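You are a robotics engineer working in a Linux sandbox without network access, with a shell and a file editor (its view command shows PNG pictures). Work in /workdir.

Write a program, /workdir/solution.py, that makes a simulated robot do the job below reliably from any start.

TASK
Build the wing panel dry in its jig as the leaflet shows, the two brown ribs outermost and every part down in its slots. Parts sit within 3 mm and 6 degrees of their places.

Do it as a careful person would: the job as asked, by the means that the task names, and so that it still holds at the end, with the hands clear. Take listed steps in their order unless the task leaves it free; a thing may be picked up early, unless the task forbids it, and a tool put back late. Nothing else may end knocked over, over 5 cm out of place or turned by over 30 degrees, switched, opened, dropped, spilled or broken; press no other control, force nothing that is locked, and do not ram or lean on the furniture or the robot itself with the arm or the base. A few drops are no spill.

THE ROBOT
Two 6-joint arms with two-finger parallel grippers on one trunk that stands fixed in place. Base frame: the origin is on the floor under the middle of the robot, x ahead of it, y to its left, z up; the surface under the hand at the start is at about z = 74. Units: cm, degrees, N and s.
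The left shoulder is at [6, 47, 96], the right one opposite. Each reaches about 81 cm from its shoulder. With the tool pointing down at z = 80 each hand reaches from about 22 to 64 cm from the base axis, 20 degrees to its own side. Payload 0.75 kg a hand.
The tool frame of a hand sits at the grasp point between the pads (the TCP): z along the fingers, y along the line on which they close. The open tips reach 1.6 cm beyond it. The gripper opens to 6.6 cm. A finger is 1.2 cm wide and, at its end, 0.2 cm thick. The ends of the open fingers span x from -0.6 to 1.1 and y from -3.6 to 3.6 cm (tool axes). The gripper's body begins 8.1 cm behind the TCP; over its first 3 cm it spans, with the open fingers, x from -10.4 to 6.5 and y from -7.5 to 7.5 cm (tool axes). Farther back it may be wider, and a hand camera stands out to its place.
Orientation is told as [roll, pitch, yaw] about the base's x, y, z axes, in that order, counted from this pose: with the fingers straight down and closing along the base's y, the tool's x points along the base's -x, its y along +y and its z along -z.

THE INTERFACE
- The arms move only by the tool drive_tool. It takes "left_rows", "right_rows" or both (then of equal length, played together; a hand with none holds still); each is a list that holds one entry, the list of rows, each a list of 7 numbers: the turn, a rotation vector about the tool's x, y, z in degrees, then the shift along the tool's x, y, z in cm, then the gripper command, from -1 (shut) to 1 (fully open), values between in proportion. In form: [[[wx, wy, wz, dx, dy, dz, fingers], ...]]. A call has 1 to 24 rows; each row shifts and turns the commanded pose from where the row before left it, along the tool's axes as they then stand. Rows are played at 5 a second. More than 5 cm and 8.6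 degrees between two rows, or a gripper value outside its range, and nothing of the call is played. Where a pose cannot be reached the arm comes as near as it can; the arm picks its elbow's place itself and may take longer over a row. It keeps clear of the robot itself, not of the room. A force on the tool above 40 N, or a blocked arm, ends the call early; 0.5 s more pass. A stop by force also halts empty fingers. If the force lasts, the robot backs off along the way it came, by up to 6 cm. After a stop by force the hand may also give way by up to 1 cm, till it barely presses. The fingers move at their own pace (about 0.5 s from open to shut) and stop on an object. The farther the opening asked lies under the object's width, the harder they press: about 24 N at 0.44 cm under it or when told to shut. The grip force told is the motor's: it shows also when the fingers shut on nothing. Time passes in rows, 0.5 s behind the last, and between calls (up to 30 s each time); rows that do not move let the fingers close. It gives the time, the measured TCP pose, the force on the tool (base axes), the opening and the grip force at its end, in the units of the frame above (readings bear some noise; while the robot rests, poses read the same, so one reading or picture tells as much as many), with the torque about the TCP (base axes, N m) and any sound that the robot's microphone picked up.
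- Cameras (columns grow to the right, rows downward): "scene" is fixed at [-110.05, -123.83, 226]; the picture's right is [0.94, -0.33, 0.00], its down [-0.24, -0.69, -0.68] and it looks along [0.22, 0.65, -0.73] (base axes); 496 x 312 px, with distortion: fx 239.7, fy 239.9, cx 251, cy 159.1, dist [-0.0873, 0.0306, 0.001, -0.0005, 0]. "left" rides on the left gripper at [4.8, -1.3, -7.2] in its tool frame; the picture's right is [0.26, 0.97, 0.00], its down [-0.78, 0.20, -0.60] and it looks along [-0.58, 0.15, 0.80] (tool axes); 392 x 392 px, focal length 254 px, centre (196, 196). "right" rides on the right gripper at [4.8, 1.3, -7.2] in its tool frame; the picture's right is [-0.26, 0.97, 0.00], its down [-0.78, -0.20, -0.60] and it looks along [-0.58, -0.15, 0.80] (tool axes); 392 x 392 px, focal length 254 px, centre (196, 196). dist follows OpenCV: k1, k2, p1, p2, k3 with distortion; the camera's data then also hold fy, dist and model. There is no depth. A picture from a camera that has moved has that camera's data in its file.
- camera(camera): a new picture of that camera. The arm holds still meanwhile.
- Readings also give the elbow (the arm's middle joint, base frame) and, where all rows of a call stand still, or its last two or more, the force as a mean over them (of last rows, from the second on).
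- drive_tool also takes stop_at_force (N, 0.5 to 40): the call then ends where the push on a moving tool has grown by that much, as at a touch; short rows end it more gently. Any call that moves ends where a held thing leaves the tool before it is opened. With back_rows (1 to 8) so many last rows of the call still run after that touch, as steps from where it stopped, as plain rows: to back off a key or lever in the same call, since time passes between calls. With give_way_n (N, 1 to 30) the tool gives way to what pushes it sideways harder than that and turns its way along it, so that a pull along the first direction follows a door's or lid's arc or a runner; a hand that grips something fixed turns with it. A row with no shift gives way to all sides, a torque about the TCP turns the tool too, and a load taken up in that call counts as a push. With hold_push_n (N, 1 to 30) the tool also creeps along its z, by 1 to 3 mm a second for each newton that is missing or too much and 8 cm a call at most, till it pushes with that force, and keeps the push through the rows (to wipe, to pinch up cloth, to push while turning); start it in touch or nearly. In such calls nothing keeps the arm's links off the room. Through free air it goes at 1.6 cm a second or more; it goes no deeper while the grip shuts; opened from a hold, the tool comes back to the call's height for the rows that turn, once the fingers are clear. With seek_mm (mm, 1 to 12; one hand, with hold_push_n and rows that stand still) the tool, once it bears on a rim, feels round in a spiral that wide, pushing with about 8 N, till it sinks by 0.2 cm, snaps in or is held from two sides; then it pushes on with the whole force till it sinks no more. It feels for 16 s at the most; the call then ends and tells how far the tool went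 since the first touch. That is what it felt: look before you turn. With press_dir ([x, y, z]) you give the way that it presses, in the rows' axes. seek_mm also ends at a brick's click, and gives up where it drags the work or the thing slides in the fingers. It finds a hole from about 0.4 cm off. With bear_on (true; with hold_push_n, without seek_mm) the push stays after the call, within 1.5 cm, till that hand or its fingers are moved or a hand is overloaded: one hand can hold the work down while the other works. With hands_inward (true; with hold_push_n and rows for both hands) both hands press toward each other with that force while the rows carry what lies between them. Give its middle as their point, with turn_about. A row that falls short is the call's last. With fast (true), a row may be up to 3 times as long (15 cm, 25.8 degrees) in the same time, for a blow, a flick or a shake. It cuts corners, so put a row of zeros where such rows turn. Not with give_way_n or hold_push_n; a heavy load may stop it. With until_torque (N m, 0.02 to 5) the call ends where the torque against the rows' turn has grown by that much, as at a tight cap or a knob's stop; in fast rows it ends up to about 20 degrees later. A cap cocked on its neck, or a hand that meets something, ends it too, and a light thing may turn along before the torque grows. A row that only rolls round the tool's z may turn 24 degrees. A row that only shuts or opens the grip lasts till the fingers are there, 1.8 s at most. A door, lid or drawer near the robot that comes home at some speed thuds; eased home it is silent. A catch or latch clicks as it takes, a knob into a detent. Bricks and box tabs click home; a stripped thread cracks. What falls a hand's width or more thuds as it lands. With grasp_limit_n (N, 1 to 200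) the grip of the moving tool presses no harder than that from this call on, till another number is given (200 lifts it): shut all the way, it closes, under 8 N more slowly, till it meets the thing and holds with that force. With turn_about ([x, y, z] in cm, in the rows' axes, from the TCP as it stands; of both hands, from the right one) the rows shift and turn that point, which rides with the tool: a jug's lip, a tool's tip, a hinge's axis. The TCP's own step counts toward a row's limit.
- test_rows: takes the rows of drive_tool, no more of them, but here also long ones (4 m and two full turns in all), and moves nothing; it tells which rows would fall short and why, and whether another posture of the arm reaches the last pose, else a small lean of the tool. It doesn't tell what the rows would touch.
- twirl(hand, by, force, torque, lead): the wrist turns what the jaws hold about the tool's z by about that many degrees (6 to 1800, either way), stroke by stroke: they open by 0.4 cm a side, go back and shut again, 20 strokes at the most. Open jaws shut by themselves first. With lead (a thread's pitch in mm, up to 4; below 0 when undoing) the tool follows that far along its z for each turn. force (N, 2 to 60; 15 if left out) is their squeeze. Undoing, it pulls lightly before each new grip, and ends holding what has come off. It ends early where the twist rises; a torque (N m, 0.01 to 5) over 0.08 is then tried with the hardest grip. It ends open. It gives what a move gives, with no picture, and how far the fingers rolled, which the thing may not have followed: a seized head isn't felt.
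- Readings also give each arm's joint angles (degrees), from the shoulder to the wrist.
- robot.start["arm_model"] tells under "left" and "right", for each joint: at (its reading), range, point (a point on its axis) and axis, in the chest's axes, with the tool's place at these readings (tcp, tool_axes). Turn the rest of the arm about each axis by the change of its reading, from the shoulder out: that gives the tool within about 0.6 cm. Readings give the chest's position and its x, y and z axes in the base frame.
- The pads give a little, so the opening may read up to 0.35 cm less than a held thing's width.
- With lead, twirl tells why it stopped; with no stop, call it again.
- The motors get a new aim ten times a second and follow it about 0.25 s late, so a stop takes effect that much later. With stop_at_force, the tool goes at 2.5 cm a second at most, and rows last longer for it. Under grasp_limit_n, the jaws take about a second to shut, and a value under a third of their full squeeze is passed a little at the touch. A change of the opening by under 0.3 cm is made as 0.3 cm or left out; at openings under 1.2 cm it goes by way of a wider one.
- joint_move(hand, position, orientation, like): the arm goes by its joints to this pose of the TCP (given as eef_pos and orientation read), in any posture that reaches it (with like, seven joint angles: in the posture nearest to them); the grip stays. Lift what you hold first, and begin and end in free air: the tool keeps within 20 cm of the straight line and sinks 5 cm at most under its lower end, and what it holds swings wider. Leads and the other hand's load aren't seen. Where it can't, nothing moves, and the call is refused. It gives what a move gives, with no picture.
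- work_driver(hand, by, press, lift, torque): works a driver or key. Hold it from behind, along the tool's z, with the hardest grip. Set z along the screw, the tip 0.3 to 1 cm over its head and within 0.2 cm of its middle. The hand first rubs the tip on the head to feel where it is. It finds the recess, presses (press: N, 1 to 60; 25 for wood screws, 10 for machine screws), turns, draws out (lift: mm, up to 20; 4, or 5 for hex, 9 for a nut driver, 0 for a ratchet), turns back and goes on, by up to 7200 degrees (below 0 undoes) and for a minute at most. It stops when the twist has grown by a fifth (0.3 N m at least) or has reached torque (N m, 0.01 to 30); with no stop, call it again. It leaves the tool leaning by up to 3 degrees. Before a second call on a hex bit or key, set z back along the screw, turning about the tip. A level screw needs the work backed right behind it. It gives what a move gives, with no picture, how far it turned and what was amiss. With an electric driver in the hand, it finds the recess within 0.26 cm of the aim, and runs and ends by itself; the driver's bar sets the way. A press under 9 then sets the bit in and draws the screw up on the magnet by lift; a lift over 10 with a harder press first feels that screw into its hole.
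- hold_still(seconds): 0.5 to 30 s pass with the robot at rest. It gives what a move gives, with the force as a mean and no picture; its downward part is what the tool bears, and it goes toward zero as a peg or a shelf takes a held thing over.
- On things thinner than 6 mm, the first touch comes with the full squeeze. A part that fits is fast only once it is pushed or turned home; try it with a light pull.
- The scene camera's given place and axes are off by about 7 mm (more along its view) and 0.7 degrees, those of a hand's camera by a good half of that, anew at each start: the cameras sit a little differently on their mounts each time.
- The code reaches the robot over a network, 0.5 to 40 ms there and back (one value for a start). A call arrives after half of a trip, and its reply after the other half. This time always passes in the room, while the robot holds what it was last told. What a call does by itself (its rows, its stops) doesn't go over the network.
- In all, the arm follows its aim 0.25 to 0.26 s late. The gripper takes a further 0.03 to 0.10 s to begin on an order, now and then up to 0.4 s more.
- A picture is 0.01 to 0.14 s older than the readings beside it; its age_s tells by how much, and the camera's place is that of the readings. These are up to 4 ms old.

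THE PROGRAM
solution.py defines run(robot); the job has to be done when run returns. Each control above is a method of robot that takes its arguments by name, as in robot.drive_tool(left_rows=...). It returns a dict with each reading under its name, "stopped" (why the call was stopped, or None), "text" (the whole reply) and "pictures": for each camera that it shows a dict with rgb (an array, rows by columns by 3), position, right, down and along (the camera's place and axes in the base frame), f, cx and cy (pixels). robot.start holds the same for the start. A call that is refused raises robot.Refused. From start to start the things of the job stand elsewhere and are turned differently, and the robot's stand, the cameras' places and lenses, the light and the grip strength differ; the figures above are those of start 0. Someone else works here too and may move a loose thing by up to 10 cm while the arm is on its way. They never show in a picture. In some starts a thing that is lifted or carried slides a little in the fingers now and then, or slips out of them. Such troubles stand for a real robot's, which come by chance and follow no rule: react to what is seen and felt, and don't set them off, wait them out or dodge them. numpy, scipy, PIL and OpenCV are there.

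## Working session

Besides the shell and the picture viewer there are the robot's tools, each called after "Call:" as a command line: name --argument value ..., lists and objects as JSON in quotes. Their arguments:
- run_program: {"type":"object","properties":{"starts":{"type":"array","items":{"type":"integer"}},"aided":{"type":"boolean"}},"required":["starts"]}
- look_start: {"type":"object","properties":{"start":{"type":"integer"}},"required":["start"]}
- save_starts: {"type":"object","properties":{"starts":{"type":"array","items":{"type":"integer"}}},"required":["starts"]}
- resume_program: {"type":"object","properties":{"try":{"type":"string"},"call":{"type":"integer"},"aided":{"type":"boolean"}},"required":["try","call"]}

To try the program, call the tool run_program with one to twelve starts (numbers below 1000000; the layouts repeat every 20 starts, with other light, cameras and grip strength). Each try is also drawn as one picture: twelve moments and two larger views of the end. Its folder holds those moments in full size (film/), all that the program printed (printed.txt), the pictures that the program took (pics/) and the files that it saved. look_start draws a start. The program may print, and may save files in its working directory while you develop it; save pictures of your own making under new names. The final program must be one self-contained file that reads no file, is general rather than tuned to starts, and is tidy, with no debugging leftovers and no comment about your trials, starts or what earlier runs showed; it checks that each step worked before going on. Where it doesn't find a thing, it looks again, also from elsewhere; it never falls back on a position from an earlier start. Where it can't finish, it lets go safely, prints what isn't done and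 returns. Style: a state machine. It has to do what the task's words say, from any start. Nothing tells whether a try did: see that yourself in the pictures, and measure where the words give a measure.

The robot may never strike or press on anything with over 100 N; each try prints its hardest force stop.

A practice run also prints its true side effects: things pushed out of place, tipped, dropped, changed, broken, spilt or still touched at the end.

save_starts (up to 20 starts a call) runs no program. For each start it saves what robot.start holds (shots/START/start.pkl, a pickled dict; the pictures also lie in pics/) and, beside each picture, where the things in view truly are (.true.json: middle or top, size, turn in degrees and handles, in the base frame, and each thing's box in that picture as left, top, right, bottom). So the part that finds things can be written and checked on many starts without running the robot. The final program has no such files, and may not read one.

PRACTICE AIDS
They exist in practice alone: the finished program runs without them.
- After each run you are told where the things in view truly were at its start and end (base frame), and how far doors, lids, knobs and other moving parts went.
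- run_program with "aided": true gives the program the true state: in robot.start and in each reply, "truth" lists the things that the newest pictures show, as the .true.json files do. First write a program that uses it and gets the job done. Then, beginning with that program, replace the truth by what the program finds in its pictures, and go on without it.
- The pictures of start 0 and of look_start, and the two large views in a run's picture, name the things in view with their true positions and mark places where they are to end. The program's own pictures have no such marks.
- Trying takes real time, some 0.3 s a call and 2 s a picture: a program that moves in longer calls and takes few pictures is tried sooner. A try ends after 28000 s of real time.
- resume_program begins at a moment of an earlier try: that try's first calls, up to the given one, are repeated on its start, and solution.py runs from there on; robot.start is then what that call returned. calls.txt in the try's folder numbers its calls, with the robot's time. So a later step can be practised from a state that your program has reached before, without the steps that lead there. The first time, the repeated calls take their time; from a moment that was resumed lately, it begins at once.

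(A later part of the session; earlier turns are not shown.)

```bash
cd /workdir && for s in 61 63; do echo == $s; grep -v '^     ' runs/019_start$s/notes.txt | tail -90 | cut -c1-170; done; cat dev/drop.py tmp/x.py
```

```text
== 61
[620] release
[623] inspect
   located servo mount 0.62 242 [-0.22 -0.1  -0.01  0.23  0.04  0.02] max [0.12 0.22 0.02]
   rest [29.  2. 74.] 
[626] approach servo mount right cost 0.2 lean 0 at [-1.   0.   1.1] [29.11  1.78 75.44] up [-0.  0.  1.] heading 90
   located servo mount 0.69 304 [ 0.05 -0.05 -0.   -0.68 -0.26 -0.4 ] max [0.07 0.06 0.04]
[631] pick
   width 1.14 grasp [ 0.09  0.    0.06  0.   -0.02  0.  ]
[639] carry
[640] aim
   located servo mount 0.44 309 [-0.02 -0.02 -0.08 -0.07 -0.18  0.08] max [0.03 0.02 0.1 ]
   in hand [-0.02  0.02 -0.09 -0.07  0.18  0.08] width 1.14
[644] insert
[651] release
[654] inspect
   located servo mount 0.45 287 [ 0.09  0.15  0.07 -0.52  0.01 -0.06] max [0.09 0.18 0.09]
   SEAT [ 50.97 -25.52  76.15] OK
   TROUBLE 1 the servo mount is not where it was
[658] survey
   missing {}
   found servo mount [ 37.06 -10.64  76.26] up [ 0.03 -0.03  1.  ] heading 95
[666] approach servo mount right cost 0.5 lean 0 at [-1.   0.   1.1] [ 37.06 -10.64  76.26] up [ 0.03 -0.03  1.  ] heading 95
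   located servo mount 0.08 301 [ 0.36 -0.05 -0.07  0.08 -0.44  0.04] max [0.02 0.37 0.08]
   TROUBLE 2 the servo mount is not where it was
[668] survey
   missing {'servo mount': 1}
   TROUBLE 3 a servo mount was not found
[674] survey
   match_standing servo mount 0.42 403 [ 37.19 -11.88  77.19] [0.59 0.   0.81]
   match_fallen servo mount 0.75 232 [ 37.   -10.32  75.05] [ 0.59 -0.01 -0.81]
   missing {}
   found servo mount [ 37.   -10.32  75.05] up [ 0.59 -0.01 -0.81] heading -83
   TROUBLE 4 the servo mount is not where it was
[686] survey
   match_standing servo mount 0.45 441 [ 37.18 -11.83  77.09] [ 0.58 -0.02  0.82]
   match_fallen servo mount 0.8 253 [ 37.04 -10.35  75.09] [ 0.59  0.02 -0.81]
   missing {}
   found servo mount [ 37.04 -10.35  75.09] up [ 0.59  0.02 -0.81] heading -84
   TROUBLE 5 the servo mount is not where it was
[694] survey
   match_standing servo mount 0.42 477 [ 37.17 -11.87  77.17] [-0.59  0.01  0.81]
   match_fallen servo mount 0.73 274 [ 37.02 -10.3   74.99] [-0.59 -0.01 -0.81]
   missing {}
   found servo mount [ 37.02 -10.3   74.99] up [-0.59 -0.01 -0.81] heading 96
   TROUBLE 6 the servo mount is not where it was
[700] survey
   match_standing servo mount 0.38 424 [ 37.24 -11.85  77.13] [-0.58 -0.02  0.81]
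   match_fallen servo mount 0.7 224 [ 37.04 -10.32  75.03] [-0.59  0.   -0.81]
   missing {}
   found servo mount [ 37.04 -10.32  75.03] up [-0.59  0.   -0.81] heading 96
   TROUBLE 7 the servo mount is not where it was
[706] survey
   match_standing servo mount 0.21 468 [ 37.11 -10.56  75.98] [-0.03  0.01  1.  ]
   match_fallen servo mount 0.72 264 [ 37.02 -10.33  75.08] [ 0.6   0.01 -0.8 ]
   missing {}
   found servo mount [ 37.02 -10.33  75.08] up [ 0.6   0.01 -0.8 ] heading -84
   TROUBLE 8 the servo mount is not where it was
[715] survey
   match_standing servo mount 0.39 412 [ 37.12 -11.91  77.19] [ 0.59 -0.03  0.8 ]
   match_fallen servo mount 0.72 245 [ 37.01 -10.32  75.08] [-0.6  -0.01 -0.8 ]
   missing {}
   found servo mount [ 37.01 -10.32  75.08] up [-0.6  -0.01 -0.8 ] heading 96
   TROUBLE 9 the servo mount is not where it was
[722] survey
   match_standing servo mount 0.36 430 [ 37.18 -11.88  77.15] [-0.59  0.01  0.81]
   match_fallen servo mount 0.63 241 [ 37.04 -10.32  75.02] [ 0.59  0.01 -0.81]
   missing {}
   found servo mount [ 37.04 -10.32  75.02] up [ 0.59  0.01 -0.81] heading -84
   TROUBLE 10 the servo mount is not where it was
[728] survey
   match_standing servo mount 0.38 432 [ 37.19 -11.91  77.11] [-0.59  0.    0.81]
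   match_fallen servo mount 0.69 251 [ 37.02 -10.35  75.  ] [-0.59  0.   -0.8 ]
   missing {}
   found servo mount [ 37.02 -10.35  75.  ] up [-0.59  0.   -0.8 ] heading 96
   TROUBLE 11 the servo mount is not where it was
[734] survey
   match_standing servo mount 0.37 465 [ 37.17 -11.85  77.16] [-0.59  0.01  0.81]
   match_fallen servo mount 0.7 250 [ 37.02 -10.29  75.03] [-0.6  -0.01 -0.8 ]
   missing {}
   found servo mount [ 37.02 -10.29  75.03] up [-0.6  -0.01 -0.8 ] heading 96
   TROUBLE 12 the servo mount is not where it was
[740] survey
   match_standing servo mount 0.4 428 [ 37.18 -11.89  77.22] [-0.59  0.01  0.81]
   match_fallen servo mount 0.7 242 [ 37.04 -10.32  75.11] [ 0.6   0.01 -0.8 ]
   missing {}
   found servo mount [ 37.04 -10.32  75.11] up [ 0.6   0.01 -0.8 ] heading -84
   TROUBLE 13 the servo mount is not where it was
[746] give_up
[746] finish
Not done, since the servo mount is not where it was. Not in place: servo mount (1), carbon tube (1), stringer (1), leading edge (1), trailing edge (1).
== 63
[76] carry
[77] aim
   located main spar 0.7 307 [-0.02 -0.05  0.14  0.02 -0.2  -0.5 ] max [0.18 0.05 0.14]
   in hand [-0.05 -0.01  0.14 -0.21  0.02 -0.49] width 0.37
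[81] insert
[86] release
[89] inspect
   located main spar 0.6 466 [-0.03  0.04  0.03  0.06  0.46  0.03] max [0.04 0.04 0.05]
   SEAT [ 52.41 -13.27  76.15] OK
[93] examine
   examined rear spar [38.87 -9.68 75.45] up [-0.09  0.    1.  ] heading 2
[99] approach rear spar right cost 1.1 lean 12 at [-0.   -6.3   0.63] [38.87 -9.68 75.45] up [-0.09  0.    1.  ] heading 2
   located rear spar 0.56 291 [ 0.13  0.02  0.02 -0.35 -3.98 -0.12] max [0.16 0.03 0.14]
[101] pick
   width 0.41 grasp [ 0.01 -0.    0.06 -0.    0.    0.  ]
[109] carry
  STOPPED 110 TEST DROP rear spar at [ 59.7 -20.5  80.1]
   INTERRUPTED TEST DROP rear spar at [ 59.7 -20.5  80.1]
   TROUBLE 1 TEST DROP rear spar at [ 59.7 -20.5  80.1]
[110] recover
   TROUBLE 2 the rear spar is not where it was
[114] survey
   match_standing rear spar 0.42 832 [ 58.19 -12.31  76.04] [0.01 0.01 1.  ]
   match_fallen rear spar 0.45 757 [ 58.2  -12.38  75.95] [ 0.02 -0.   -1.  ]
   missing {}
   found rear spar [ 58.19 -12.31  76.04] up [0.01 0.01 1.  ] heading 0
   TROUBLE 3 the rear spar is not where it was
[120] survey
   match_standing rear spar 0.49 842 [ 58.13 -12.31  76.08] [0.01 0.01 1.  ]
   match_fallen rear spar 0.49 840 [ 58.13 -12.33  76.08] [0.01 0.01 1.  ]
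   missing {}
   found rear spar [ 58.13 -12.31  76.08] up [0.01 0.01 1.  ] heading 0
   TROUBLE 4 the rear spar is not where it was
[126] survey
   match_standing rear spar 0.46 731 [ 58.15 -12.29  76.07] [0.02 0.01 1.  ]
   match_fallen rear spar 0.43 824 [ 58.15 -12.36  76.08] [-0.02 -0.01  1.  ]
   missing {}
   found rear spar [ 58.14 -12.32  76.08] up [0.02 0.01 1.  ] heading 0
   TROUBLE 5 the rear spar is not where it was
[132] survey
   match_standing rear spar 0.48 762 [ 58.15 -12.26  76.08] [0.01 0.   1.  ]
   match_fallen rear spar 0.48 710 [ 58.16 -12.06  76.01] [-0.01 -0.   -1.  ]
   missing {}
   found rear spar [ 58.15 -12.28  76.08] up [0.01 0.   1.  ] heading 0
   TROUBLE 6 the rear spar is not where it was
[138] survey
   match_standing rear spar 0.48 774 [ 58.12 -12.31  76.14] [ 0.03 -0.    1.  ]
   match_fallen rear spar 0.47 771 [ 58.12 -12.31  76.15] [-0.03  0.    1.  ]
   missing {}
   found rear spar [ 58.12 -12.31  76.14] up [ 0.03 -0.    1.  ] heading 0
   TROUBLE 7 the rear spar is not where it was
[144] survey
   match_standing rear spar 0.47 871 [ 58.16 -12.28  76.04] [-0.01  0.    1.  ]
   match_fallen rear spar 0.47 877 [ 58.16 -12.28  76.05] [-0.01  0.    1.  ]
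   missing {}
   found rear spar [ 58.16 -12.29  76.05] up [-0.01  0.    1.  ] heading 0
   TROUBLE 8 the rear spar is not where it was
[150] survey
   match_standing rear spar 0.5 907 [ 58.13 -12.24  76.09] [ 0.01 -0.    1.  ]
   match_fallen rear spar 0.5 906 [ 58.12 -12.24  76.1 ] [ 0.01 -0.    1.  ]
   missing {}
   found rear spar [ 58.13 -12.24  76.1 ] up [ 0.01 -0.    1.  ] heading 0
   TROUBLE 9 the rear spar is not where it was
[156] survey
   match_standing rear spar 0.41 811 [ 58.16 -12.26  75.9 ] [0.01 0.02 1.  ]
   match_fallen rear spar 0.41 813 [ 58.15 -12.28  75.9 ] [0.01 0.02 1.  ]
   missing {}
   found rear spar [ 58.16 -12.26  75.9 ] up [0.01 0.02 1.  ] heading 0
   TROUBLE 10 the rear spar is not where it was
[162] survey
   match_standing rear spar 0.49 894 [ 58.17 -12.28  76.02] [-0.01 -0.    1.  ]
   match_fallen rear spar 0.49 888 [ 58.17 -12.28  76.02] [0.01 0.   1.  ]
   missing {}
   found rear spar [ 58.17 -12.28  76.02] up [-0.01 -0.    1.  ] heading -180
   TROUBLE 11 the rear spar is not where it was
[168] survey
   match_standing rear spar 0.36 776 [ 58.15 -12.28  76.07] [ 0.02 -0.    1.  ]
   match_fallen rear spar 0.36 787 [ 58.15 -12.29  76.08] [-0.02  0.    1.  ]
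   missing {}
   found rear spar [ 58.15 -12.29  76.08] up [ 0.02 -0.    1.  ] heading -180
   TROUBLE 12 the rear spar is not where it was
[174] survey
   match_standing rear spar 0.53 819 [ 58.18 -12.28  75.97] [ 0.03 -0.    1.  ]
   match_fallen rear spar 0.53 816 [ 58.18 -12.29  75.97] [-0.03  0.    1.  ]
   missing {}
   found rear spar [ 58.18 -12.29  75.97] up [ 0.03 -0.    1.  ] heading 0
   TROUBLE 13 the rear spar is not where it was
[180] give_up
[180] finish
Not done, since the rear spar is not where it was. Not in place: rear spar (1), end rib (2), foam rib (5), servo mount (2), carbon tube (1), stringer (1), leading edge (1


def inject_drops(b, rec, chances, seed=None, most=5):
    rng = np.random.default_rng(seed if seed is not None else int(1e3 * np.abs(rec.start['left_eef_pos']).sum() + 7e2 * np.abs(rec.start['right_eef_pos']).sum()))
    real = rec.r; S = dict(pending=None, done=0)
    plain_pick = Builder.pick
    def pick(s):
        r = plain_pick(s)
        if s.thing.kind not in s.bench.fallen and S['done'] < most and rng.uniform() < chances.get(s.thing.kind, 0): S['pending'] = rng.uniform(0, 0.9); S['done'] += 1
        return r
    pick.__name__ = 'pick'; Builder.pick = pick
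    class Proxy:
        def __getattr__(s, name): return getattr(real, name)
        def drive_tool(s, **k):
            h = next(iter(k))[:-5]
            if S['pending'] is None or not b.holds(b.arms[h]): return real.drive_tool(**k)
            rows = k[h + '_rows'][0]; j = int(S['pending'] * len(rows)); S['pending'] = None
            rows = [list(r) for r in rows[:j + 3]]; wide = float(np.clip(2 * (b.grip.width + 1.2) / 6.6 - 1, -1, 1))
            for r in rows[j:]: r[6] = wide
            real.drive_tool(**{h + '_rows': [rows]})
            r = real.drive_tool(**{h + '_rows': [[[0] * 6 + [wide]] * 3 + [[0] * 6 + [-1]] * 3]})
            r = dict(real.joint_move(hand=h, position=list(r[h + '_eef_pos']), orientation=list(r[h + '_orientation']), like=list(r[h + '_joint angles'])))
            r['stopped'] = f'TEST DROP {b.thing.kind} at {np.round(r[h + "_eef_pos"], 1)}'
            return r
    rec.r = Proxy()
def meddle(b, rec):
    inject_drops(b, rec, {'main spar': .15, 'rear spar': .15, 'end rib': .22, 'foam rib': .1, 'servo mount': .22, 'carbon tube': .25, 'stringer': .25, 'leading edge': .2, 'trailing edge': .15})
```

```bash
cd /workdir && for s in 64 71; do echo == $s; grep -v '^     ' runs/019_start$s/notes.txt | grep -n "STOPPED" ; grep -v '^     ' runs/019_start$s/notes.txt | grep -v "match_\|missing {}" | tail -64 | cut -c1-170; done; grep -c "hold_out\|take_over" runs/019_*/notes.txt; grep -h "STOPPED" runs/019_*/notes.txt
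```

```text
== 64
40:  STOPPED 148 TEST DROP end rib at [56.4 28.3 83.5]
   located end rib 0.51 195 [ 0.01  0.01  0.05 -0.17  0.21  0.01] max [0.02 0.02 0.07]
[139] pick
   width 0.47 grasp [ 0.02  0.   -0.1   0.    0.13  0.  ]
[147] carry
  STOPPED 148 TEST DROP end rib at [56.4 28.3 83.5]
   INTERRUPTED TEST DROP end rib at [56.4 28.3 83.5]
   TROUBLE 1 TEST DROP end rib at [56.4 28.3 83.5]
[148] recover
   TROUBLE 2 the end rib is not where it was
[152] survey
   found end rib [55.5  31.6  76.09] up [-0. -0.  1.] heading -0
[158] approach end rib left cost 0.6 lean 12 at [1.35 0.   1.08] [55.44 23.36 76.09] up [ 0. -0.  1.] heading 0
   located end rib 0.44 263 [ 0.05 -0.02  0.09  0.02  0.14 -0.15] max [0.06 0.03 0.11]
[162] pick
   width 0.47 grasp [ 0.07  0.   -0.1  -0.    0.08 -0.  ]
[172] carry
[173] aim
   located end rib 0.58 247 [-0.06 -0.02 -0.13  0.12  0.14  0.21] max [0.06 0.04 0.15]
   in hand [ 0.08 -0.01 -0.12 -0.16  0.14  0.18] width 0.47
[177] insert
[182] release
[185] inspect
   located end rib 0.59 326 [-0.03 -0.09  0.04 -0.92  0.11  0.09] max [0.03 0.1  0.06]
   SEAT [50.44 11.14 76.15] OK
   TROUBLE 1 the end rib is not where it was
[189] survey
   found end rib [55.52 31.59 76.07] up [0. 0. 1.] heading -0
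   TROUBLE 2 the end rib is not where it was
[197] survey
   found end rib [55.53 31.61 76.03] up [ 0. -0.  1.] heading -0
   TROUBLE 3 the end rib is not where it was
[203] survey
   found end rib [55.54 31.57 76.07] up [-0.    0.01  1.  ] heading -0
   TROUBLE 4 the end rib is not where it was
[209] survey
   found end rib [55.49 31.59 76.04] up [ 0.02 -0.    1.  ] heading -0
   TROUBLE 5 the end rib is not where it was
[215] survey
   found end rib [55.54 31.58 76.08] up [ 0.   -0.01  1.  ] heading 0
   TROUBLE 6 the end rib is not where it was
[221] survey
   found end rib [55.51 31.59 76.06] up [-0. -0.  1.] heading -0
   TROUBLE 7 the end rib is not where it was
[227] survey
   found end rib [55.48 31.6  76.06] up [ 0.01 -0.    1.  ] heading -0
   TROUBLE 8 the end rib is not where it was
[233] survey
   found end rib [55.48 31.6  76.04] up [0.   0.01 1.  ] heading -0
   TROUBLE 9 the end rib is not where it was
[239] survey
   found end rib [55.52 31.59 75.96] up [ 0.01 -0.02  1.  ] heading -0
   TROUBLE 10 the end rib is not where it was
[245] survey
   found end rib [55.5  31.58 76.05] up [0.   0.01 1.  ] heading -0
   TROUBLE 11 the end rib is not where it was
[251] survey
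   found end rib [55.5  31.58 76.02] up [0. 0. 1.] heading -0
   TROUBLE 12 the end rib is not where it was
[257] survey
   found end rib [55.51 31.6  76.03] up [0.01 0.   1.  ] heading 0
   TROUBLE 13 the end rib is not where it was
[263] give_up
[263] finish
Not done, since the end rib is not where it was. Not in place: end rib (1), foam rib (5), servo mount (2), carbon tube (1), stringer (1), leading edge (1), trailing edge 
== 71
53:  STOPPED 192 stopped in row 12 (left hand): the arm was blocked; the commanded pose is now the measured one
[119] insert
[138] release
[141] inspect
   located rear spar 0.58 575 [ 0.05  0.03  0.03 -0.1  -0.   -0.05] max [0.06 0.03 0.06]
   SEAT [ 55.36 -12.92  76.15] OK
[145] approach end rib left cost 1.6 lean 33 at [1.35 0.   1.22] [62.96 26.94 76.06] up [ 0. -0.  1.] heading 5
   located end rib 0.44 282 [-0.04  0.03  0.07 -0.03  0.47 -0.18] max [0.05 0.05 0.13]
[150] pick
   width 0.49 grasp [-0.06  0.    0.13  0.    0.04 -0.  ]
[160] carry
[161] aim
   located end rib 0.56 223 [ 0.1  -0.01 -0.13  0.25 -0.7   0.23] max [0.1  0.04 0.22]
   in hand [-0.   -0.01 -0.14 -0.33 -0.7   0.05] width 0.49
[165] insert
[170] release
[173] inspect
   located end rib 0.46 294 [-0.01  0.01  0.05 -0.28  0.06  0.02] max [0.01 0.03 0.05]
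   SEAT [50.74  2.03 76.15] OK
[177] approach end rib left cost 6.1 lean 24 at [-1.9   0.    1.16] [63.81 16.45 76.06] up [ 0. -0.  1.] heading 5
   located end rib 0.45 242 [-0.03  0.04  0.08 -0.15  0.04 -0.04] max [0.03 0.05 0.09]
[181] pick
   width 0.52 grasp [-0.01  0.    0.15 -0.    0.06 -0.  ]
[190] carry
  STOPPED 192 stopped in row 12 (left hand): the arm was blocked; the commanded pose is now the measured one
   INTERRUPTED stopped in row 12 (left hand): the arm was blocked; the commanded pose is now the measured one
   TROUBLE 1 stopped in row 12 (left hand): the arm was blocked; the commanded pose is now the measured one
[192] recover
   TROUBLE 2 the end rib is not where it was
[196] survey
   found end rib [45.04  8.73 74.23] up [-0.01  1.   -0.08] heading 5
   TROUBLE 3 the end rib is not where it was
[211] survey
   found end rib [45.07  8.73 74.19] up [ 0.    1.   -0.05] heading -1
   TROUBLE 4 the end rib is not where it was
[226] survey
   found end rib [45.05  8.79 74.24] up [0.01 0.99 0.11] heading -175
   TROUBLE 5 the end rib is not where it was
[241] survey
   found end rib [45.04  8.76 74.2 ] up [-0.    1.   -0.01] heading 13
   TROUBLE 6 the end rib is not where it was
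[255] survey
   found end rib [45.05  8.72 74.19] up [-0.01  1.   -0.07] heading 5
   TROUBLE 7 the end rib is not where it was
[270] survey
   found end rib [45.03  8.76 74.24] up [-0.    1.   -0.04] heading 6
   TROUBLE 8 the end rib is not where it was
[285] survey
   found end rib [45.08  8.72 74.18] up [-0.    1.   -0.06] heading 2
   TROUBLE 9 the end rib is not where it was
[300] survey
   found end rib [45.02  8.77 74.26] up [-0.    1.   -0.02] heading 10
   TROUBLE 10 the end rib is not where it was
[314] survey
   found end rib [45.05  8.7  74.08] up [-0.02  1.   -0.07] heading 13
   TROUBLE 11 the end rib is not where it was
[327] survey
   found end rib [47.68  7.87 73.33] up [-0.02 -0.9  -0.43] heading 177
   TROUBLE 12 the end rib is not where it was
[340] survey
   found end rib [45.04  8.77 74.28] up [-0.    1.   -0.02] heading 13
   TROUBLE 13 the end rib is not where it was
[354] give_up
[354] finish
Not done, since the end rib is not where it was. Not in place: end rib (1), foam rib (5), servo mount (2), carbon tube (1), stringer (1), leading edge (1), trailing edge 
runs/019_start60/notes.txt:7
runs/019_start61/notes.txt:0
runs/019_start62/notes.txt:0
runs/019_start63/notes.txt:0
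runs/019_start64/notes.txt:0
runs/019_start65/notes.txt:2
runs/019_start66/notes.txt:2
runs/019_start67/notes.txt:2
runs/019_start69/notes.txt:0
runs/019_start71/notes.txt:0
  STOPPED 192 TEST DROP end rib at [33.6  3.9 81.4]
  STOPPED 631 TEST DROP servo mount at [54.3 -6.  82.9]
  STOPPED 856 TEST DROP stringer at [43.  -0.9 87.3]
  STOPPED 142 TEST DROP end rib at [53.   5.2 82.7]
  STOPPED 209 TEST DROP end rib at [31.4  0.5 80.7]
  STOPPED 337 TEST DROP foam rib at [49.7 17.8 82.9]
  STOPPED 592 TEST DROP servo mount at [ 47.1 -13.3  84.2]
  STOPPED 82 TEST DROP main spar at [46.9 -6.3 81.7]
  STOPPED 110 TEST DROP rear spar at [ 59.7 -20.5  80.1]
  STOPPED 148 TEST DROP end rib at [56.4 28.3 83.5]
  STOPPED 110 TEST DROP rear spar at [49.2 -9.5 82.8]
  STOPPED 207 TEST DROP end rib at [32.9 -3.1 81.2]
  STOPPED 573 TEST DROP servo mount at [ 35.2 -10.6  83.6]
  STOPPED 168 TEST DROP end rib at [ 49.7 -29.3  83.8]
  STOPPED 271 TEST DROP end rib at [56.1  5.  84.5]
  STOPPED 661 TEST DROP servo mount at [32.6  7.7 83.8]
  STOPPED 353 TEST DROP foam rib at [50.2 21.5 83.1]
  STOPPED 606 TEST DROP carbon tube at [ 48.1 -22.7  83.8]
  STOPPED 546 TEST DROP servo mount at [30.6 -1.3 83. ]
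  STOPPED 712 TEST DROP leading edge at [ 46.  -12.4  83.4]
  STOPPED 192 stopped in row 12 (left hand): the arm was blocked; the commanded pose is now the measured one
```

```bash
cd /workdir && ls runs/019_start61 runs/019_start61/film; cat dev/lib.py | head -120
```

```text
runs/019_start61:
calls.txt
end.pkl
film
film.png
log.pkl
notes.txt
pics
printed.txt
snaps.pkl
solution.py

runs/019_start61/film:
00_0s.png
01_45s.png
02_108s.png
03_186s.png
04_267s.png
05_373s.png
06_632s.png
07_876s.png
08_1087s.png
09_1274s.png
10_1593s.png
11_1794s.png
import sys,glob,pickle,json,time
sys.path[:0]=['/workdir']
from tools import sheet,zoom,plot
for f in sorted(glob.glob('/workdir/src/*.py')): exec(compile(open(f).read(),f,'exec'))
np.set_printoptions(suppress=True,precision=2,linewidth=200)
NAMES={'main spar':'main spar','rear spar':'rear spar','end rib':'end rib','foam core rib':'foam rib','servo mount':'servo mount','carbon tube':'carbon tube','spruce stringer':'stringer','leading edge strip':'leading edge','trailing edge strip':'trailing edge','spar holder':'spar holder','rib holder':'rib holder','strip holder':'strip holder'}
def read_q(r,h):
    T=shift(*r[h+'_eef_pos']); T[:3,:3]=Rotation.from_euler('xyz',r[h+'_orientation'],degrees=True).as_matrix()
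    return backward(h,T@DOWN)
TAB=(Shape().patch(0,0,-0.02,200,240,'table').finish(),shift(50,0,74))
def overlay(pic,items,back=(TAB,),s=2,gamma=0.8,text=''):
    im=cv2.resize((255*(pic.rgb[:,:,::-1]/255)**gamma).astype(np.uint8),None,fx=s,fy=s,interpolation=cv2.INTER_CUBIC)
    for k,(sh,T) in enumerate(items):
        d=Drawing(pic,list(back)+[x for j,x in enumerate(items) if j!=k])
        P=d.visible_edges(sh,T)[0]
        for u in (project(P)+0.5)*s-0.5: cv2.circle(im,tuple(np.round(u*16).astype(int)),int(6*s),[(0,0,255),(0,255,0),(255,0,255),(0,255,255)][k%4],-1,cv2.LINE_AA,4)
    m=cv2.resize(pic.hidden().astype(np.uint8),None,fx=s,fy=s,interpolation=cv2.INTER_NEAREST)
    cv2.drawContours(im,cv2.findContours(m,cv2.RETR_LIST,cv2.CHAIN_APPROX_NONE)[0],-1,(255,120,0),1)
    cv2.putText(im,text,(5,15),0,0.5,(0,255,255),1)
    return im
def rd(run,start=None):
    d=sorted(glob.glob(f'/workdir/runs/{run:03d}_start{"*" if start is None else start}'))[0]; f=open(d+'/log.pkl','rb'); L=[]
    while True:
        try: L.append(pickle.load(f))
        except (EOFError,pickle.UnpicklingError): break
    try: E=pickle.load(open(d+'/end.pkl','rb'))
    except Exception: E=None
    return L,E
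def restore(E):
    cal=Calibration(); cal.values=E['values']; cal.sightings=E['sightings']; cal.expected=E['expected']; cal.covariance=E['covariance']; return cal
def pictures(L,cal):
    out=[]; last=L[0][2]
    for n,(name,k,r) in enumerate(L):
        if isinstance(r,str): continue
        if name=='camera':
            h=k['camera']; p=Picture(r['pictures'][h]['rgb'],h,read_q(last,h),last[h+'_width'],cal); p.n=n; p.truth=r.get('truth'); p.raw=r['pictures'][h]; out.append(p)
        else: last=r
    return out
def survey_run(k): return rd(9 if k==1 else 10 if k<=10 else 11,k)
def truths(L):
    out={}
    for name,k,r in L:
        if isinstance(r,dict):
            for t in r.get('truth') or []:
                if t['name'] in NAMES: out[(NAMES[t['name']],tuple(np.round(t['centre'][:2])))]=t
    return [(k[0],t) for k,t in out.items()]
def compare(things,T):
    rows=[]
    for th in things:
        c=apply(th.pose,th.shape.centre); cand=[t for k,t in T if k==th.kind]
        if not cand: rows.append((th.kind,c,None,None,None)); continue
        t=min(cand,key=lambda t:norm(np.array(t['centre'])-c)); dy=heading(th.pose)-t['yaw']-90-(90 if th.kind=='strip holder' else 0)*0
        rows.append((th.kind,c,np.array(t['centre']),dy,t))
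    A=np.array([r[1][:2] for r in rows if r[2] is not None]); B=np.array([r[2][:2] for r in rows if r[2] is not None])
    if not len(A): return []
    w=np.ones(len(A)); J=np.zeros((len(A),2,3)); J[:,0,0]=J[:,1,1]=1; J[:,0,2]=-A[:,1]/57.3; J[:,1,2]=(A[:,0]-50)/57.3
    for _ in range(10):
        x=np.linalg.solve(np.einsum('n,nij,nik->jk',w,J,J)+1e-3*np.eye(3),np.einsum('n,nij,ni->j',w,J,B-A)); w=1/(1+(norm(B-A-J@x)/0.15)**2)
    out=[]
    for kind,c,tc,dy,t in rows:
        if tc is None: out.append((kind,None,None)); continue
        e=c+[x[0]-c[1]*x[2]/57.3,x[1]+(c[0]-50)*x[2]/57.3,0]-tc
        per=90 if kind=='strip holder' else 180 if kind in('main spar','rear spar','carbon tube','stringer','spar holder','rib holder','strip holder') else 360
        out.append((kind,e,(dy+x[2]+per/2)%per-per/2))
    return out

def show(back,sh,T,s=3,rot=True):
    P,_,n,*c=back.visible_edges(sh,T); px=project(P)
    if not len(P): return np.zeros((10,10,3),np.uint8)
    lk,off,best=find_steps(back.picture.rgb,px,n,*c,3)
    w=(best*np.exp(-0.5*(off/0.8)**2)).max(1)
    im=cv2.resize((255*(back.picture.rgb[:,:,::-1]/255)**0.7).astype(np.uint8),None,fx=s,fy=s,interpolation=cv2.INTER_CUBIC)
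    md=cv2.resize((255*(back.with_shape(sh,T).image()[:,:,::-1]/255)**0.7).astype(np.uint8),None,fx=s,fy=s,interpolation=cv2.INTER_NEAREST)
    for u,v in zip((px+0.5)*s-0.5,w): cv2.circle(md,tuple(np.round(u).astype(int)),2,(0,int(255*min(1,2*v)),int(255*min(1,2-2*v))),-1)
    lo=(np.clip(px.min(0)-10,0,391)*s).astype(int); hi=(np.clip(px.max(0)+10,0,391)*s).astype(int); w=np.s_[lo[1]:hi[1],lo[0]:hi[0]]
    return np.vstack([im[w],md[w]]) if hi[0]-lo[0]>hi[1]-lo[1] or not rot else np.rot90(np.hstack([im[w],md[w]]),-1).copy()

def moment(run,start,state,n):
    """bench, pictures and the thing at the state that began at call n; poses as after that state"""
    L,E=rd(run,start); d=glob.glob(f'/workdir/runs/{run:03d}_start{start}')[0]; S=pickle.load(open(d+'/snaps.pkl','rb'))
    j=[i for i,s in enumerate(S) if s['n']==n and s['state']==state][0]; s=S[j]; nx=S[min(j+1,len(S)-1)]
    cal=restore(E); cal.values=s['values']; b=Bench(cal); b.things=[Thing(t[0],t[1]) for t in s['things']]
    P=[p for p in pictures(L,cal) if n<p.n<=(nx['n'] if nx is not s else 10**6)]
    for p in P:
        last=[r for nm,k,r in L[:p.n] if nm!='camera' and not isinstance(r,str)][-1]; o='left' if p.hand=='right' else 'right'
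        p.intruders=hand_items(cal.tool(o,read_q(last,o)),last[o+'_width']); p.last=last
    th=b.things[s['index']] if s['index'] is not None else None
    if th and s['grasp'] is not None and P: th.pose=cal.tool(s['hand'],read_q(P[0].last,s['hand']))@inverse(nx['grasp'] if nx['grasp'] is not None else s['grasp'])
    elif th and len(nx['things'])==len(s['things']): th.pose=nx['things'][s['index']][1]
    return b,P,th,s
def dots(back,sh,T,s=2,gamma=0.6,box=None):
    P,_,n,*c=back.visible_edges(sh,T); px=project(P)
    im=cv2.resize((255*(back.picture.rgb[:,:,::-1]/255)**gamma).astype(np.uint8),None,fx=s,fy=s,interpolation=cv2.INTER_CUBIC)
    if len(P):
        lk,off,best=find_steps(back.picture.rgb,px,n,*c,3); w=(best*np.exp(-0.5*(off/0.8)**2)).max(1)
        for u,v in zip((px+0.5)*s-0.5,w): cv2.circle(im,tuple(np.round(u*16).astype(int)),14,(0,int(255*min(1,2*v)),int(255*min(1,2-2*v))),-1,cv2.LINE_AA,4)
    return im if box is None else im[box[1]*s:box[3]*s,box[0]*s:box[2]*s]

def joint_log(L):
    """(n, hand, start measured, commands[], end measured, reply) for drive calls"""
    cmd={}; last=L[0][2]; out=[]
    for n,(name,k,r) in enumerate(L):
        if isinstance(r,str) or name in('camera','start'): continue
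        if name=='joint_move': cmd[k['hand']]=reading_to_frame(k['position'],k['orientation'])
        if name=='drive_tool':
            for h in HANDS:
                if h+'_rows' in k:
                    T=cmd[h]; Q=[backward(h,T)]
                    for row in k[h+'_rows'][0]: T=T@from_twist(np.round(row[3:6]+row[:3],2)); Q.append(backward(h,T))
                    cmd[h]=T if not r['stopped'] else forward(h,read_q(r,h)); out.append((n,h,read_q(last,h),np.array(Q),read_q(r,h),r))
        last=r
    return out

class FakeRobot:
    class Refused(Exception): pass
    def __init__(s,start): s.start=start
def builder_at(run,start,state,n):
    """a Builder as it was when that state began"""
    L,E=rd(run,start); d=glob.glob(f'/workdir/runs/{run:03d}_start{start}')[0]; S=pickle.load(open(d+'/snaps.pkl','rb'))
    s=[s for s in S if s['n']==n and s['state']==state][0]
```

```bash
cd /workdir && sed -n '/^\[177\]/,/^\[196\]/p' runs/019_start71/notes.txt | cut -c1-200; sed -n 186,196p runs/019_start71/calls.txt | cut -c1-260; cat runs/019_start71/printed.txt | tail -5; sed -n 120,200p dev/lib.py; cat dev/watch.py
```

```text
[177] approach end rib left cost 6.1 lean 24 at [-1.9   0.    1.16] [63.81 16.45 76.06] up [ 0. -0.  1.] heading 5
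   located end rib 0.45 242 [-0.03  0.04  0.08 -0.15  0.04 -0.04] max [0.03 0.05 0.09]
[181] pick
     184 z 78.15 miss [ 0.02  0.04 -0.06] [0.04 0.05 0.15]
     185 z 75.79 miss [-0.01  0.15 -0.15] [0.33 0.06 0.06]
     186 z 75.64 miss [ 0.05 -0.08 -0.04] [-0.3  -0.09  0.08]
     187 z 75.64 miss [-0.05 -0.   -0.07] [-0.13  0.12  0.16]
     190 z 81.64 miss [-0.01  0.05 -0.15] [0.31 0.34 0.02]
   width 0.52 grasp [-0.01  0.    0.15 -0.    0.06 -0.  ]
[190] carry
  STOPPED 192 stopped in row 12 (left hand): the arm was blocked; the commanded pose is now the measured one
   INTERRUPTED stopped in row 12 (left hand): the arm was blocked; the commanded pose is now the measured one
   TROUBLE 1 stopped in row 12 (left hand): the arm was blocked; the commanded pose is now the measured one
[192] recover
   TROUBLE 2 the end rib is not where it was
[196] survey
186 397.5 s drive_tool
187 398.3 s drive_tool
188 399.0 s drive_tool
189 400.1 s drive_tool
190 402.3 s drive_tool
191 407.9 s drive_tool
192 410.6 s drive_tool
193 411.4 s drive_tool
194 412.5 s drive_tool
195 414.5 s drive_tool
196 415.3 s joint_move
seated 3 troubles 13 the end rib is not where it was calls 356 clock 1055.9 cpu 384
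    s=[s for s in S if s['n']==n and s['state']==state][0]
    last=[r for nm,k,r in L[:n+1] if nm!='camera' and not isinstance(r,str)][-1]
    B=Builder(FakeRobot(last)); cal=B.calibration; cal.values=s['values']; cal.sightings=E['sightings']; cal.expected=E['expected']; cal.covariance=E['covariance']
    B.bench.bare=E['bare'].astype(np.float32)
    for kind,pose,seat,ex in s['things']:
        t=Thing(kind,pose); t.examined=ex
        if seat is not None: t.seat=[x for st in STEPS for x in st.seats if np.allclose(x,seat)][0]
        B.bench.things.append(t)
    for h,a in B.arms.items(): a.trim,a.command,a.opening=s['arms'][h]; a.in_step=True
    B.step=next((st for st in STEPS if B.free_seats(st)),None); B.snap=s
    if s['index'] is not None: B.thing=B.bench.things[s['index']]
    B.bench.fallen=s.get('fallen',set()); B.areas=s.get('areas',[])
    if s['grasp'] is not None: B.held=True; B.grip=Grip(B.arms[s['hand']],s['grasp'],s.get('width'))
    return B


def watch(b, rec):
    g = globals(); snaps = []
    def wrap(cls, name, after):
        plain = getattr(cls, name)
        def w(s, *a, **k):
            r = plain(s, *a, **k); after(s, r, *a, **k); return r
        w.__name__ = name; setattr(cls, name, w)
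    def attitude(t): return f'{t.middle} up {t.pose[2,:3]} heading {heading(t.pose):.0f}'
    def state(name):
        plain = getattr(Builder, name)
        def w(s, *a):
            t, p = s.thing, s.grip
            print(f'[{rec.n}] {name}' + (f' {t.kind} {p.arm.hand} cost {s.plan.cost:.1f} lean {np.degrees(np.arccos(-p.frame[2,2])):.0f} at {(p.frame@FINGERTIP)[:3,3]} {attitude(t)}' if name == 'approach' else
                  f' {t.kind} {s.pressure[0].hand} way {s.pressure[2]} z {s.pressure[1][:3,2]}' if name == 'press' else ''))
            snaps.append(dict(n=rec.n, state=name, values=s.calibration.values.copy(), things=[(x.kind, x.pose.copy(), None if x.seat is None else x.seat.copy(), x.examined) for x in s.bench.things],
                              index=s.bench.things.index(t) if t in s.bench.things else None, hand=p and p.arm.hand, grasp=p.frame if s.held else None, width=p and p.width, target=s.target, seat=s.seat,
                              arms={h: (a.trim.copy(), a.command.copy(), a.opening) for h, a in s.arms.items()}, areas=list(s.areas), fallen=set(s.bench.fallen), bare=s.bench.bare.astype(np.float16) if name == 'survey' else None))
            _pickle.dump(snaps, open('snaps.pkl', 'wb'))
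            before = set(s.bench.things)
            try: r = plain(s, *a)
            except Interrupted as e: print('   INTERRUPTED', e); raise
            if name == 'pick': print('   width', round(p.arm.width, 2), 'grasp', twist_between(p.frame @ FINGERTIP, s.grip.frame @ FINGERTIP))
            if name in ('aim', 'hold_out'): print('   in hand', twist_between(p.frame @ FINGERTIP, s.grip.frame @ FINGERTIP), 'width', round(p.arm.width, 2))
            if name in ('inspect', 'scrutinise'): print('  ', 'SEAT' if s.seat is not None else 'rest', s.target[:3, 3], 'OK' if t.seat is not None else '')
            if name == 'examine': print('   examined', t.kind, attitude(t))
            if name == 'survey':
                print('   missing', {k: s.bench.missing(k) for k in KIT if s.bench.missing(k)})
                for x in s.bench.things:
                    if before and x not in before: print('   found', x.kind, attitude(x))
            return r
        w.__name__ = name; setattr(Builder, name, w)
    for name in ('find_jig calibrate survey examine approach pick carry hold_out take_over aim insert release inspect scrutinise recover finish press check give_up').split(): state(name)
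    wrap(Builder, 'trouble', lambda s, r, reason, state: print('   TROUBLE', s.troubles, reason))
    def located(s, r, pictures, guesses, *a):
        thing = s.thing
        if r.count: print('   located', thing.kind, round(float(r.score), 2), r.count, twist_between(guesses[0], r.pose), 'max', np.abs(apply(r.pose, thing.shape.vertices) - apply(guesses[0], thing.shape.vertices)).max(0))
    wrap(Builder, 'locate', located)
    for name in ('match_standing', 'match_fallen'):
        wrap(Bench, name, lambda s, r, kind, *a, name=name: s.fallen and r.count and print('  ', name, kind, round(float(r.score), 2), r.count, apply(r.pose, SHAPES[kind].centre), r.pose[2, :3]))
    def moved(s, r, goals, touching=False):
        if snaps and snaps[-1]['state'] in ('pick', 'insert', 'take_over', 'press'):
            goal = s.calibration.tool(s.hand, goals[-1]); t = twist_between(goal @ FINGERTIP, s.tool @ FINGERTIP)
            print(f'     {rec.n} z {(goal@FINGERTIP)[2,3]:.2f} miss', goal[:3, :3] @ t[:3], goal[:3, :3] @ t[3:])
    wrap(Arm, 'glide', moved)
    if 'meddle' in g: meddle(b, rec)
```

```bash
cd /workdir && cat src/10_frames.py
```

```text
"""Builds the wing panel dry in its jig, with two arms and their hand cameras.

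The fixed jig serves to calibrate both arms. Every thing is found by matching
its shape against the pictures, and a state machine then carries the parts
into the jig in the leaflet's order. Units: cm, degrees and N.
"""
from collections import namedtuple

import cv2
import numpy as np
from scipy.spatial import cKDTree
from scipy.spatial.transform import Rotation

cv2.setNumThreads(1)
RANDOM = np.random.default_rng(1)
TABLE_Z = 74.0
HANDS = ("right", "left")
SIDE = {"left": 1, "right": -1}


# ---------------------------------------------------------------- frames
# A frame is a 4 x 4 matrix, or a stack of them. A twist is a shift in cm
# followed by a rotation vector in degrees.

def shift(x=0.0, y=0.0, z=0.0):
    origin = np.stack(np.broadcast_arrays(x, y, z), -1)
    frame = np.tile(np.eye(4), origin.shape[:-1] + (1, 1))
    frame[..., :3, 3] = origin
    return frame


def turn(axis, degrees):
    i, j = {"x": (1, 2), "y": (2, 0), "z": (0, 1)}[axis]
    angle = np.radians(degrees)
    frame = np.tile(np.eye(4), np.shape(angle) + (1, 1))
    frame[..., i, i] = frame[..., j, j] = np.cos(angle)
    frame[..., j, i] = np.sin(angle)
    frame[..., i, j] = -np.sin(angle)
    return frame


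def inverse(frame):
    result = frame.copy()
    result[..., :3, :3] = np.swapaxes(frame[..., :3, :3], -1, -2)
    result[..., :3, 3:] = -result[..., :3, :3] @ frame[..., :3, 3:]
    return result


def apply(frame, points):
    points = np.asarray(points, float)
    origin = frame[..., :3, 3] if points.ndim == 1 else frame[..., None, :3, 3]
    return points @ np.swapaxes(frame[..., :3, :3], -1, -2) + origin


def from_twist(twist):
    twist = np.asarray(twist, float)
    frame = shift(twist[..., 0], twist[..., 1], twist[..., 2])
    frame[..., :3, :3] = Rotation.from_rotvec(twist[..., 3:], degrees=True).as_matrix()
    return frame


def twist_between(start, end):
    """The twist, in the axes of start, that leads to end."""
    step = inverse(start) @ end
    rotation = Rotation.from_matrix(step[..., :3, :3]).as_rotvec(degrees=True)
    return np.concatenate([step[..., :3, 3], rotation], -1)


def adjoint(frame):
    """Carries a small twist from a frame's own axes into those of its parent."""
    matrix = np.zeros(frame.shape[:-2] + (6, 6))
    matrix[..., :3, :3] = matrix[..., 3:, 3:] = frame[..., :3, :3]
    matrix[..., :3, 3:] = np.radians(np.cross(frame[..., :3, 3:], frame[..., :3, :3], axis=-2))
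    return matrix


def carried(covariance, matrix):
    return matrix @ covariance @ np.swapaxes(matrix, -1, -2)


def spread(*deviations):
    return np.diag(np.square(deviations))


def norm(vectors):
    return np.linalg.norm(vectors, axis=-1)


def heading(frame):
    return np.degrees(np.arctan2(-frame[0, 1], frame[1, 1]))


# ---------------------------------------------------------------- kinematics

UPPER_ARM, FOREARM, WRIST_TO_TCP = np.hypot(6, 30), 30.0, 19.97
ELBOW_OFFSET = np.degrees(np.arctan2(6, 30))
JOINT_LOW = np.array([-100, -60, 24, -125, 10, -172])
JOINT_HIGH = np.array([120, 68.5, 150, 125, 108, 172])
DOWN = turn("y", 180)
CAMERA_MOUNT = {"left": from_twist([4.8, -1.3, -7.2, -31.18, -23.96, 72.45]),
                "right": from_twist([4.8, 1.3, -7.2, -25.71, -33.38, 100.83])}


def shoulder(hand):
    return shift(6, 47 * SIDE[hand], 96)


def forward(hand, joints):
    """The tool frame that the robot reads at these six joint angles."""
    q = np.moveaxis(np.asarray(joints, float), -1, 0)
    sign = -SIDE[hand]
    return (shoulder(hand) @ turn("z", sign * q[0])
            @ turn("y", q[1] + ELBOW_OFFSET) @ shift(z=UPPER_ARM)
            @ turn("y", q[2] - ELBOW_OFFSET) @ shift(z=FOREARM)
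            @ turn("z", sign * q[3]) @ turn("y", q[4]) @ turn("z", sign * q[5])
            @ shift(z=WRIST_TO_TCP))


def backward(hand, tool):
    """The joint angles for a tool frame; the arm is stretched where it is out of reach."""
    sign = -SIDE[hand]
    wrist = inverse(shoulder(hand)) @ tool @ shift(z=-WRIST_TO_TCP)
    x, y, z = np.moveaxis(wrist[..., :3, 3], -1, 0)
    cosine = (x * x + y * y + z * z - UPPER_ARM ** 2 - FOREARM ** 2) / (2 * UPPER_ARM * FOREARM)
    bend = np.arccos(np.clip(cosine, -1, 1))
    azimuth = np.arctan2(y, x)
    lift = (np.arctan2(np.hypot(x, y), z)
            - np.arctan2(FOREARM * np.sin(bend), UPPER_ARM + FOREARM * np.cos(bend)))
    m = turn("y", -np.degrees(lift + bend)) @ turn("z", -np.degrees(azimuth)) @ wrist
    angles = np.stack([sign * azimuth, lift, bend,
                       sign * np.arctan2(m[..., 1, 2], m[..., 0, 2]),
                       np.arccos(np.clip(m[..., 2, 2], -1, 1)),
                       sign * np.arctan2(m[..., 2, 1], -m[..., 2, 0])], -1)
    return np.degrees(angles) + [0, -ELBOW_OFFSET, ELBOW_OFFSET, 0, 0, 0]


def joint_room(joints):
    """Degrees left to the nearest joint limit; below zero where a pose is not to be used."""
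    return np.minimum(joints - JOINT_LOW, JOINT_HIGH - joints).min(-1)


class Calibration:
    """Where the hands and their cameras truly are, learnt from pictures of the jig.

    Each arm has 18 errors: of the camera's mount, of its joint readings and of
    its shoulder. The last three values are the place of the jig.
    """

    ARM_DEVIATION = [0.3] * 3 + [0.5] * 3 + [0.7] * 3 + [2.5] * 3 + [0.7, 0.4, 0.5] + [0.5] * 3
    SLICE = {"left": slice(0, 18), "right": slice(18, 36)}
    PICTURE_NOISE = spread(0.025, 0.025, 0.025, 0.06, 0.06, 0.06)

    def __init__(self):
        self.prior = spread(*self.ARM_DEVIATION * 2, 10, 10, 10)
        self.forget()

    def forget(self):
        self.covariance = self.prior
        self.expected = np.zeros(39)
        self.values = np.zeros(39)
        self.sightings = []

    def base(self, hand, values):
        mounted = shoulder(hand)
        return mounted @ from_twist(values[self.SLICE[hand]][12:]) @ inverse(mounted)

    def tool(self, hand, joints, values=None):
        values = self.values if values is None else values
        return self.base(hand, values) @ forward(hand, joints + values[self.SLICE[hand]][6:12])

    def joints(self, hand, tool):
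        nominal = inverse(self.base(hand, self.values)) @ tool
        return backward(hand, nominal) - self.values[self.SLICE[hand]][6:12]

    def mount(self, hand, values=None):
        values = self.values if values is None else values
        return CAMERA_MOUNT[hand] @ from_twist(values[self.SLICE[hand]][:6])

    def camera(self, hand, joints, values=None):
        return self.tool(hand, joints, values) @ self.mount(hand, values)

    def jig(self, values=None):
        x, y, yaw = (self.values if values is None else values)[36:]
        return shift(x, y, TABLE_Z) @ turn("z", yaw)

    def guess_jig(self, pose):
        self.values[36:] = self.expected[36:] = pose[0, 3], pose[1, 3], heading(pose)

    def jig_in_camera(self, hand, joints, values=None):
        return inverse(self.camera(hand, joints, values)) @ self.jig(values)

    def jacobian(self, hand, joints):
        """How the jig's frame in a picture moves with each of the values."""
        now = self.jig_in_camera(hand, joints)
        columns = np.zeros(now.shape[:-2] + (6, 39))
        for k in np.r_[self.SLICE[hand], 36:39]:
            moved = self.jig_in_camera(hand, joints, self.values + 0.01 * np.eye(39)[k])
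            columns[..., k] = twist_between(now, moved) / 0.01
        return columns

    def picture_noise(self, hand, joints):
        return carried(self.PICTURE_NOISE, adjoint(inverse(self.jig_in_camera(hand, joints))))

    def doubt(self, hand, joints):
        """The covariance of the jig's frame as this camera should see it."""
        return (carried(self.covariance, self.jacobian(hand, joints))
                + self.picture_noise(hand, joints))

    def learn(self, hand, joints, seen, covariance):
        """Takes in the jig's frame as seen in one picture, and solves for all values anew."""
        weight = np.linalg.inv(covariance + self.picture_noise(hand, joints))
        self.sightings.append((hand, joints, seen, weight, self.jacobian(hand, joints)))
        for patience in (np.inf, 60, 20):
            normal = np.linalg.inv(self.prior)
            pull = normal @ (self.expected - self.values)
            for hand, joints, seen, weight, jacobian in self.sightings:
                miss = twist_between(self.jig_in_camera(hand, joints), seen)
                trust = 1 / max(1.0, miss @ weight @ miss / patience)
                normal += trust * jacobian.T @ weight @ jacobian
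                pull += trust * jacobian.T @ weight @ miss
            self.covariance = np.linalg.inv(normal)
            self.values = self.values + self.covariance @ pull

    def count(self, hand):
        return sum(sighting[0] == hand for sighting in self.sightings)
```

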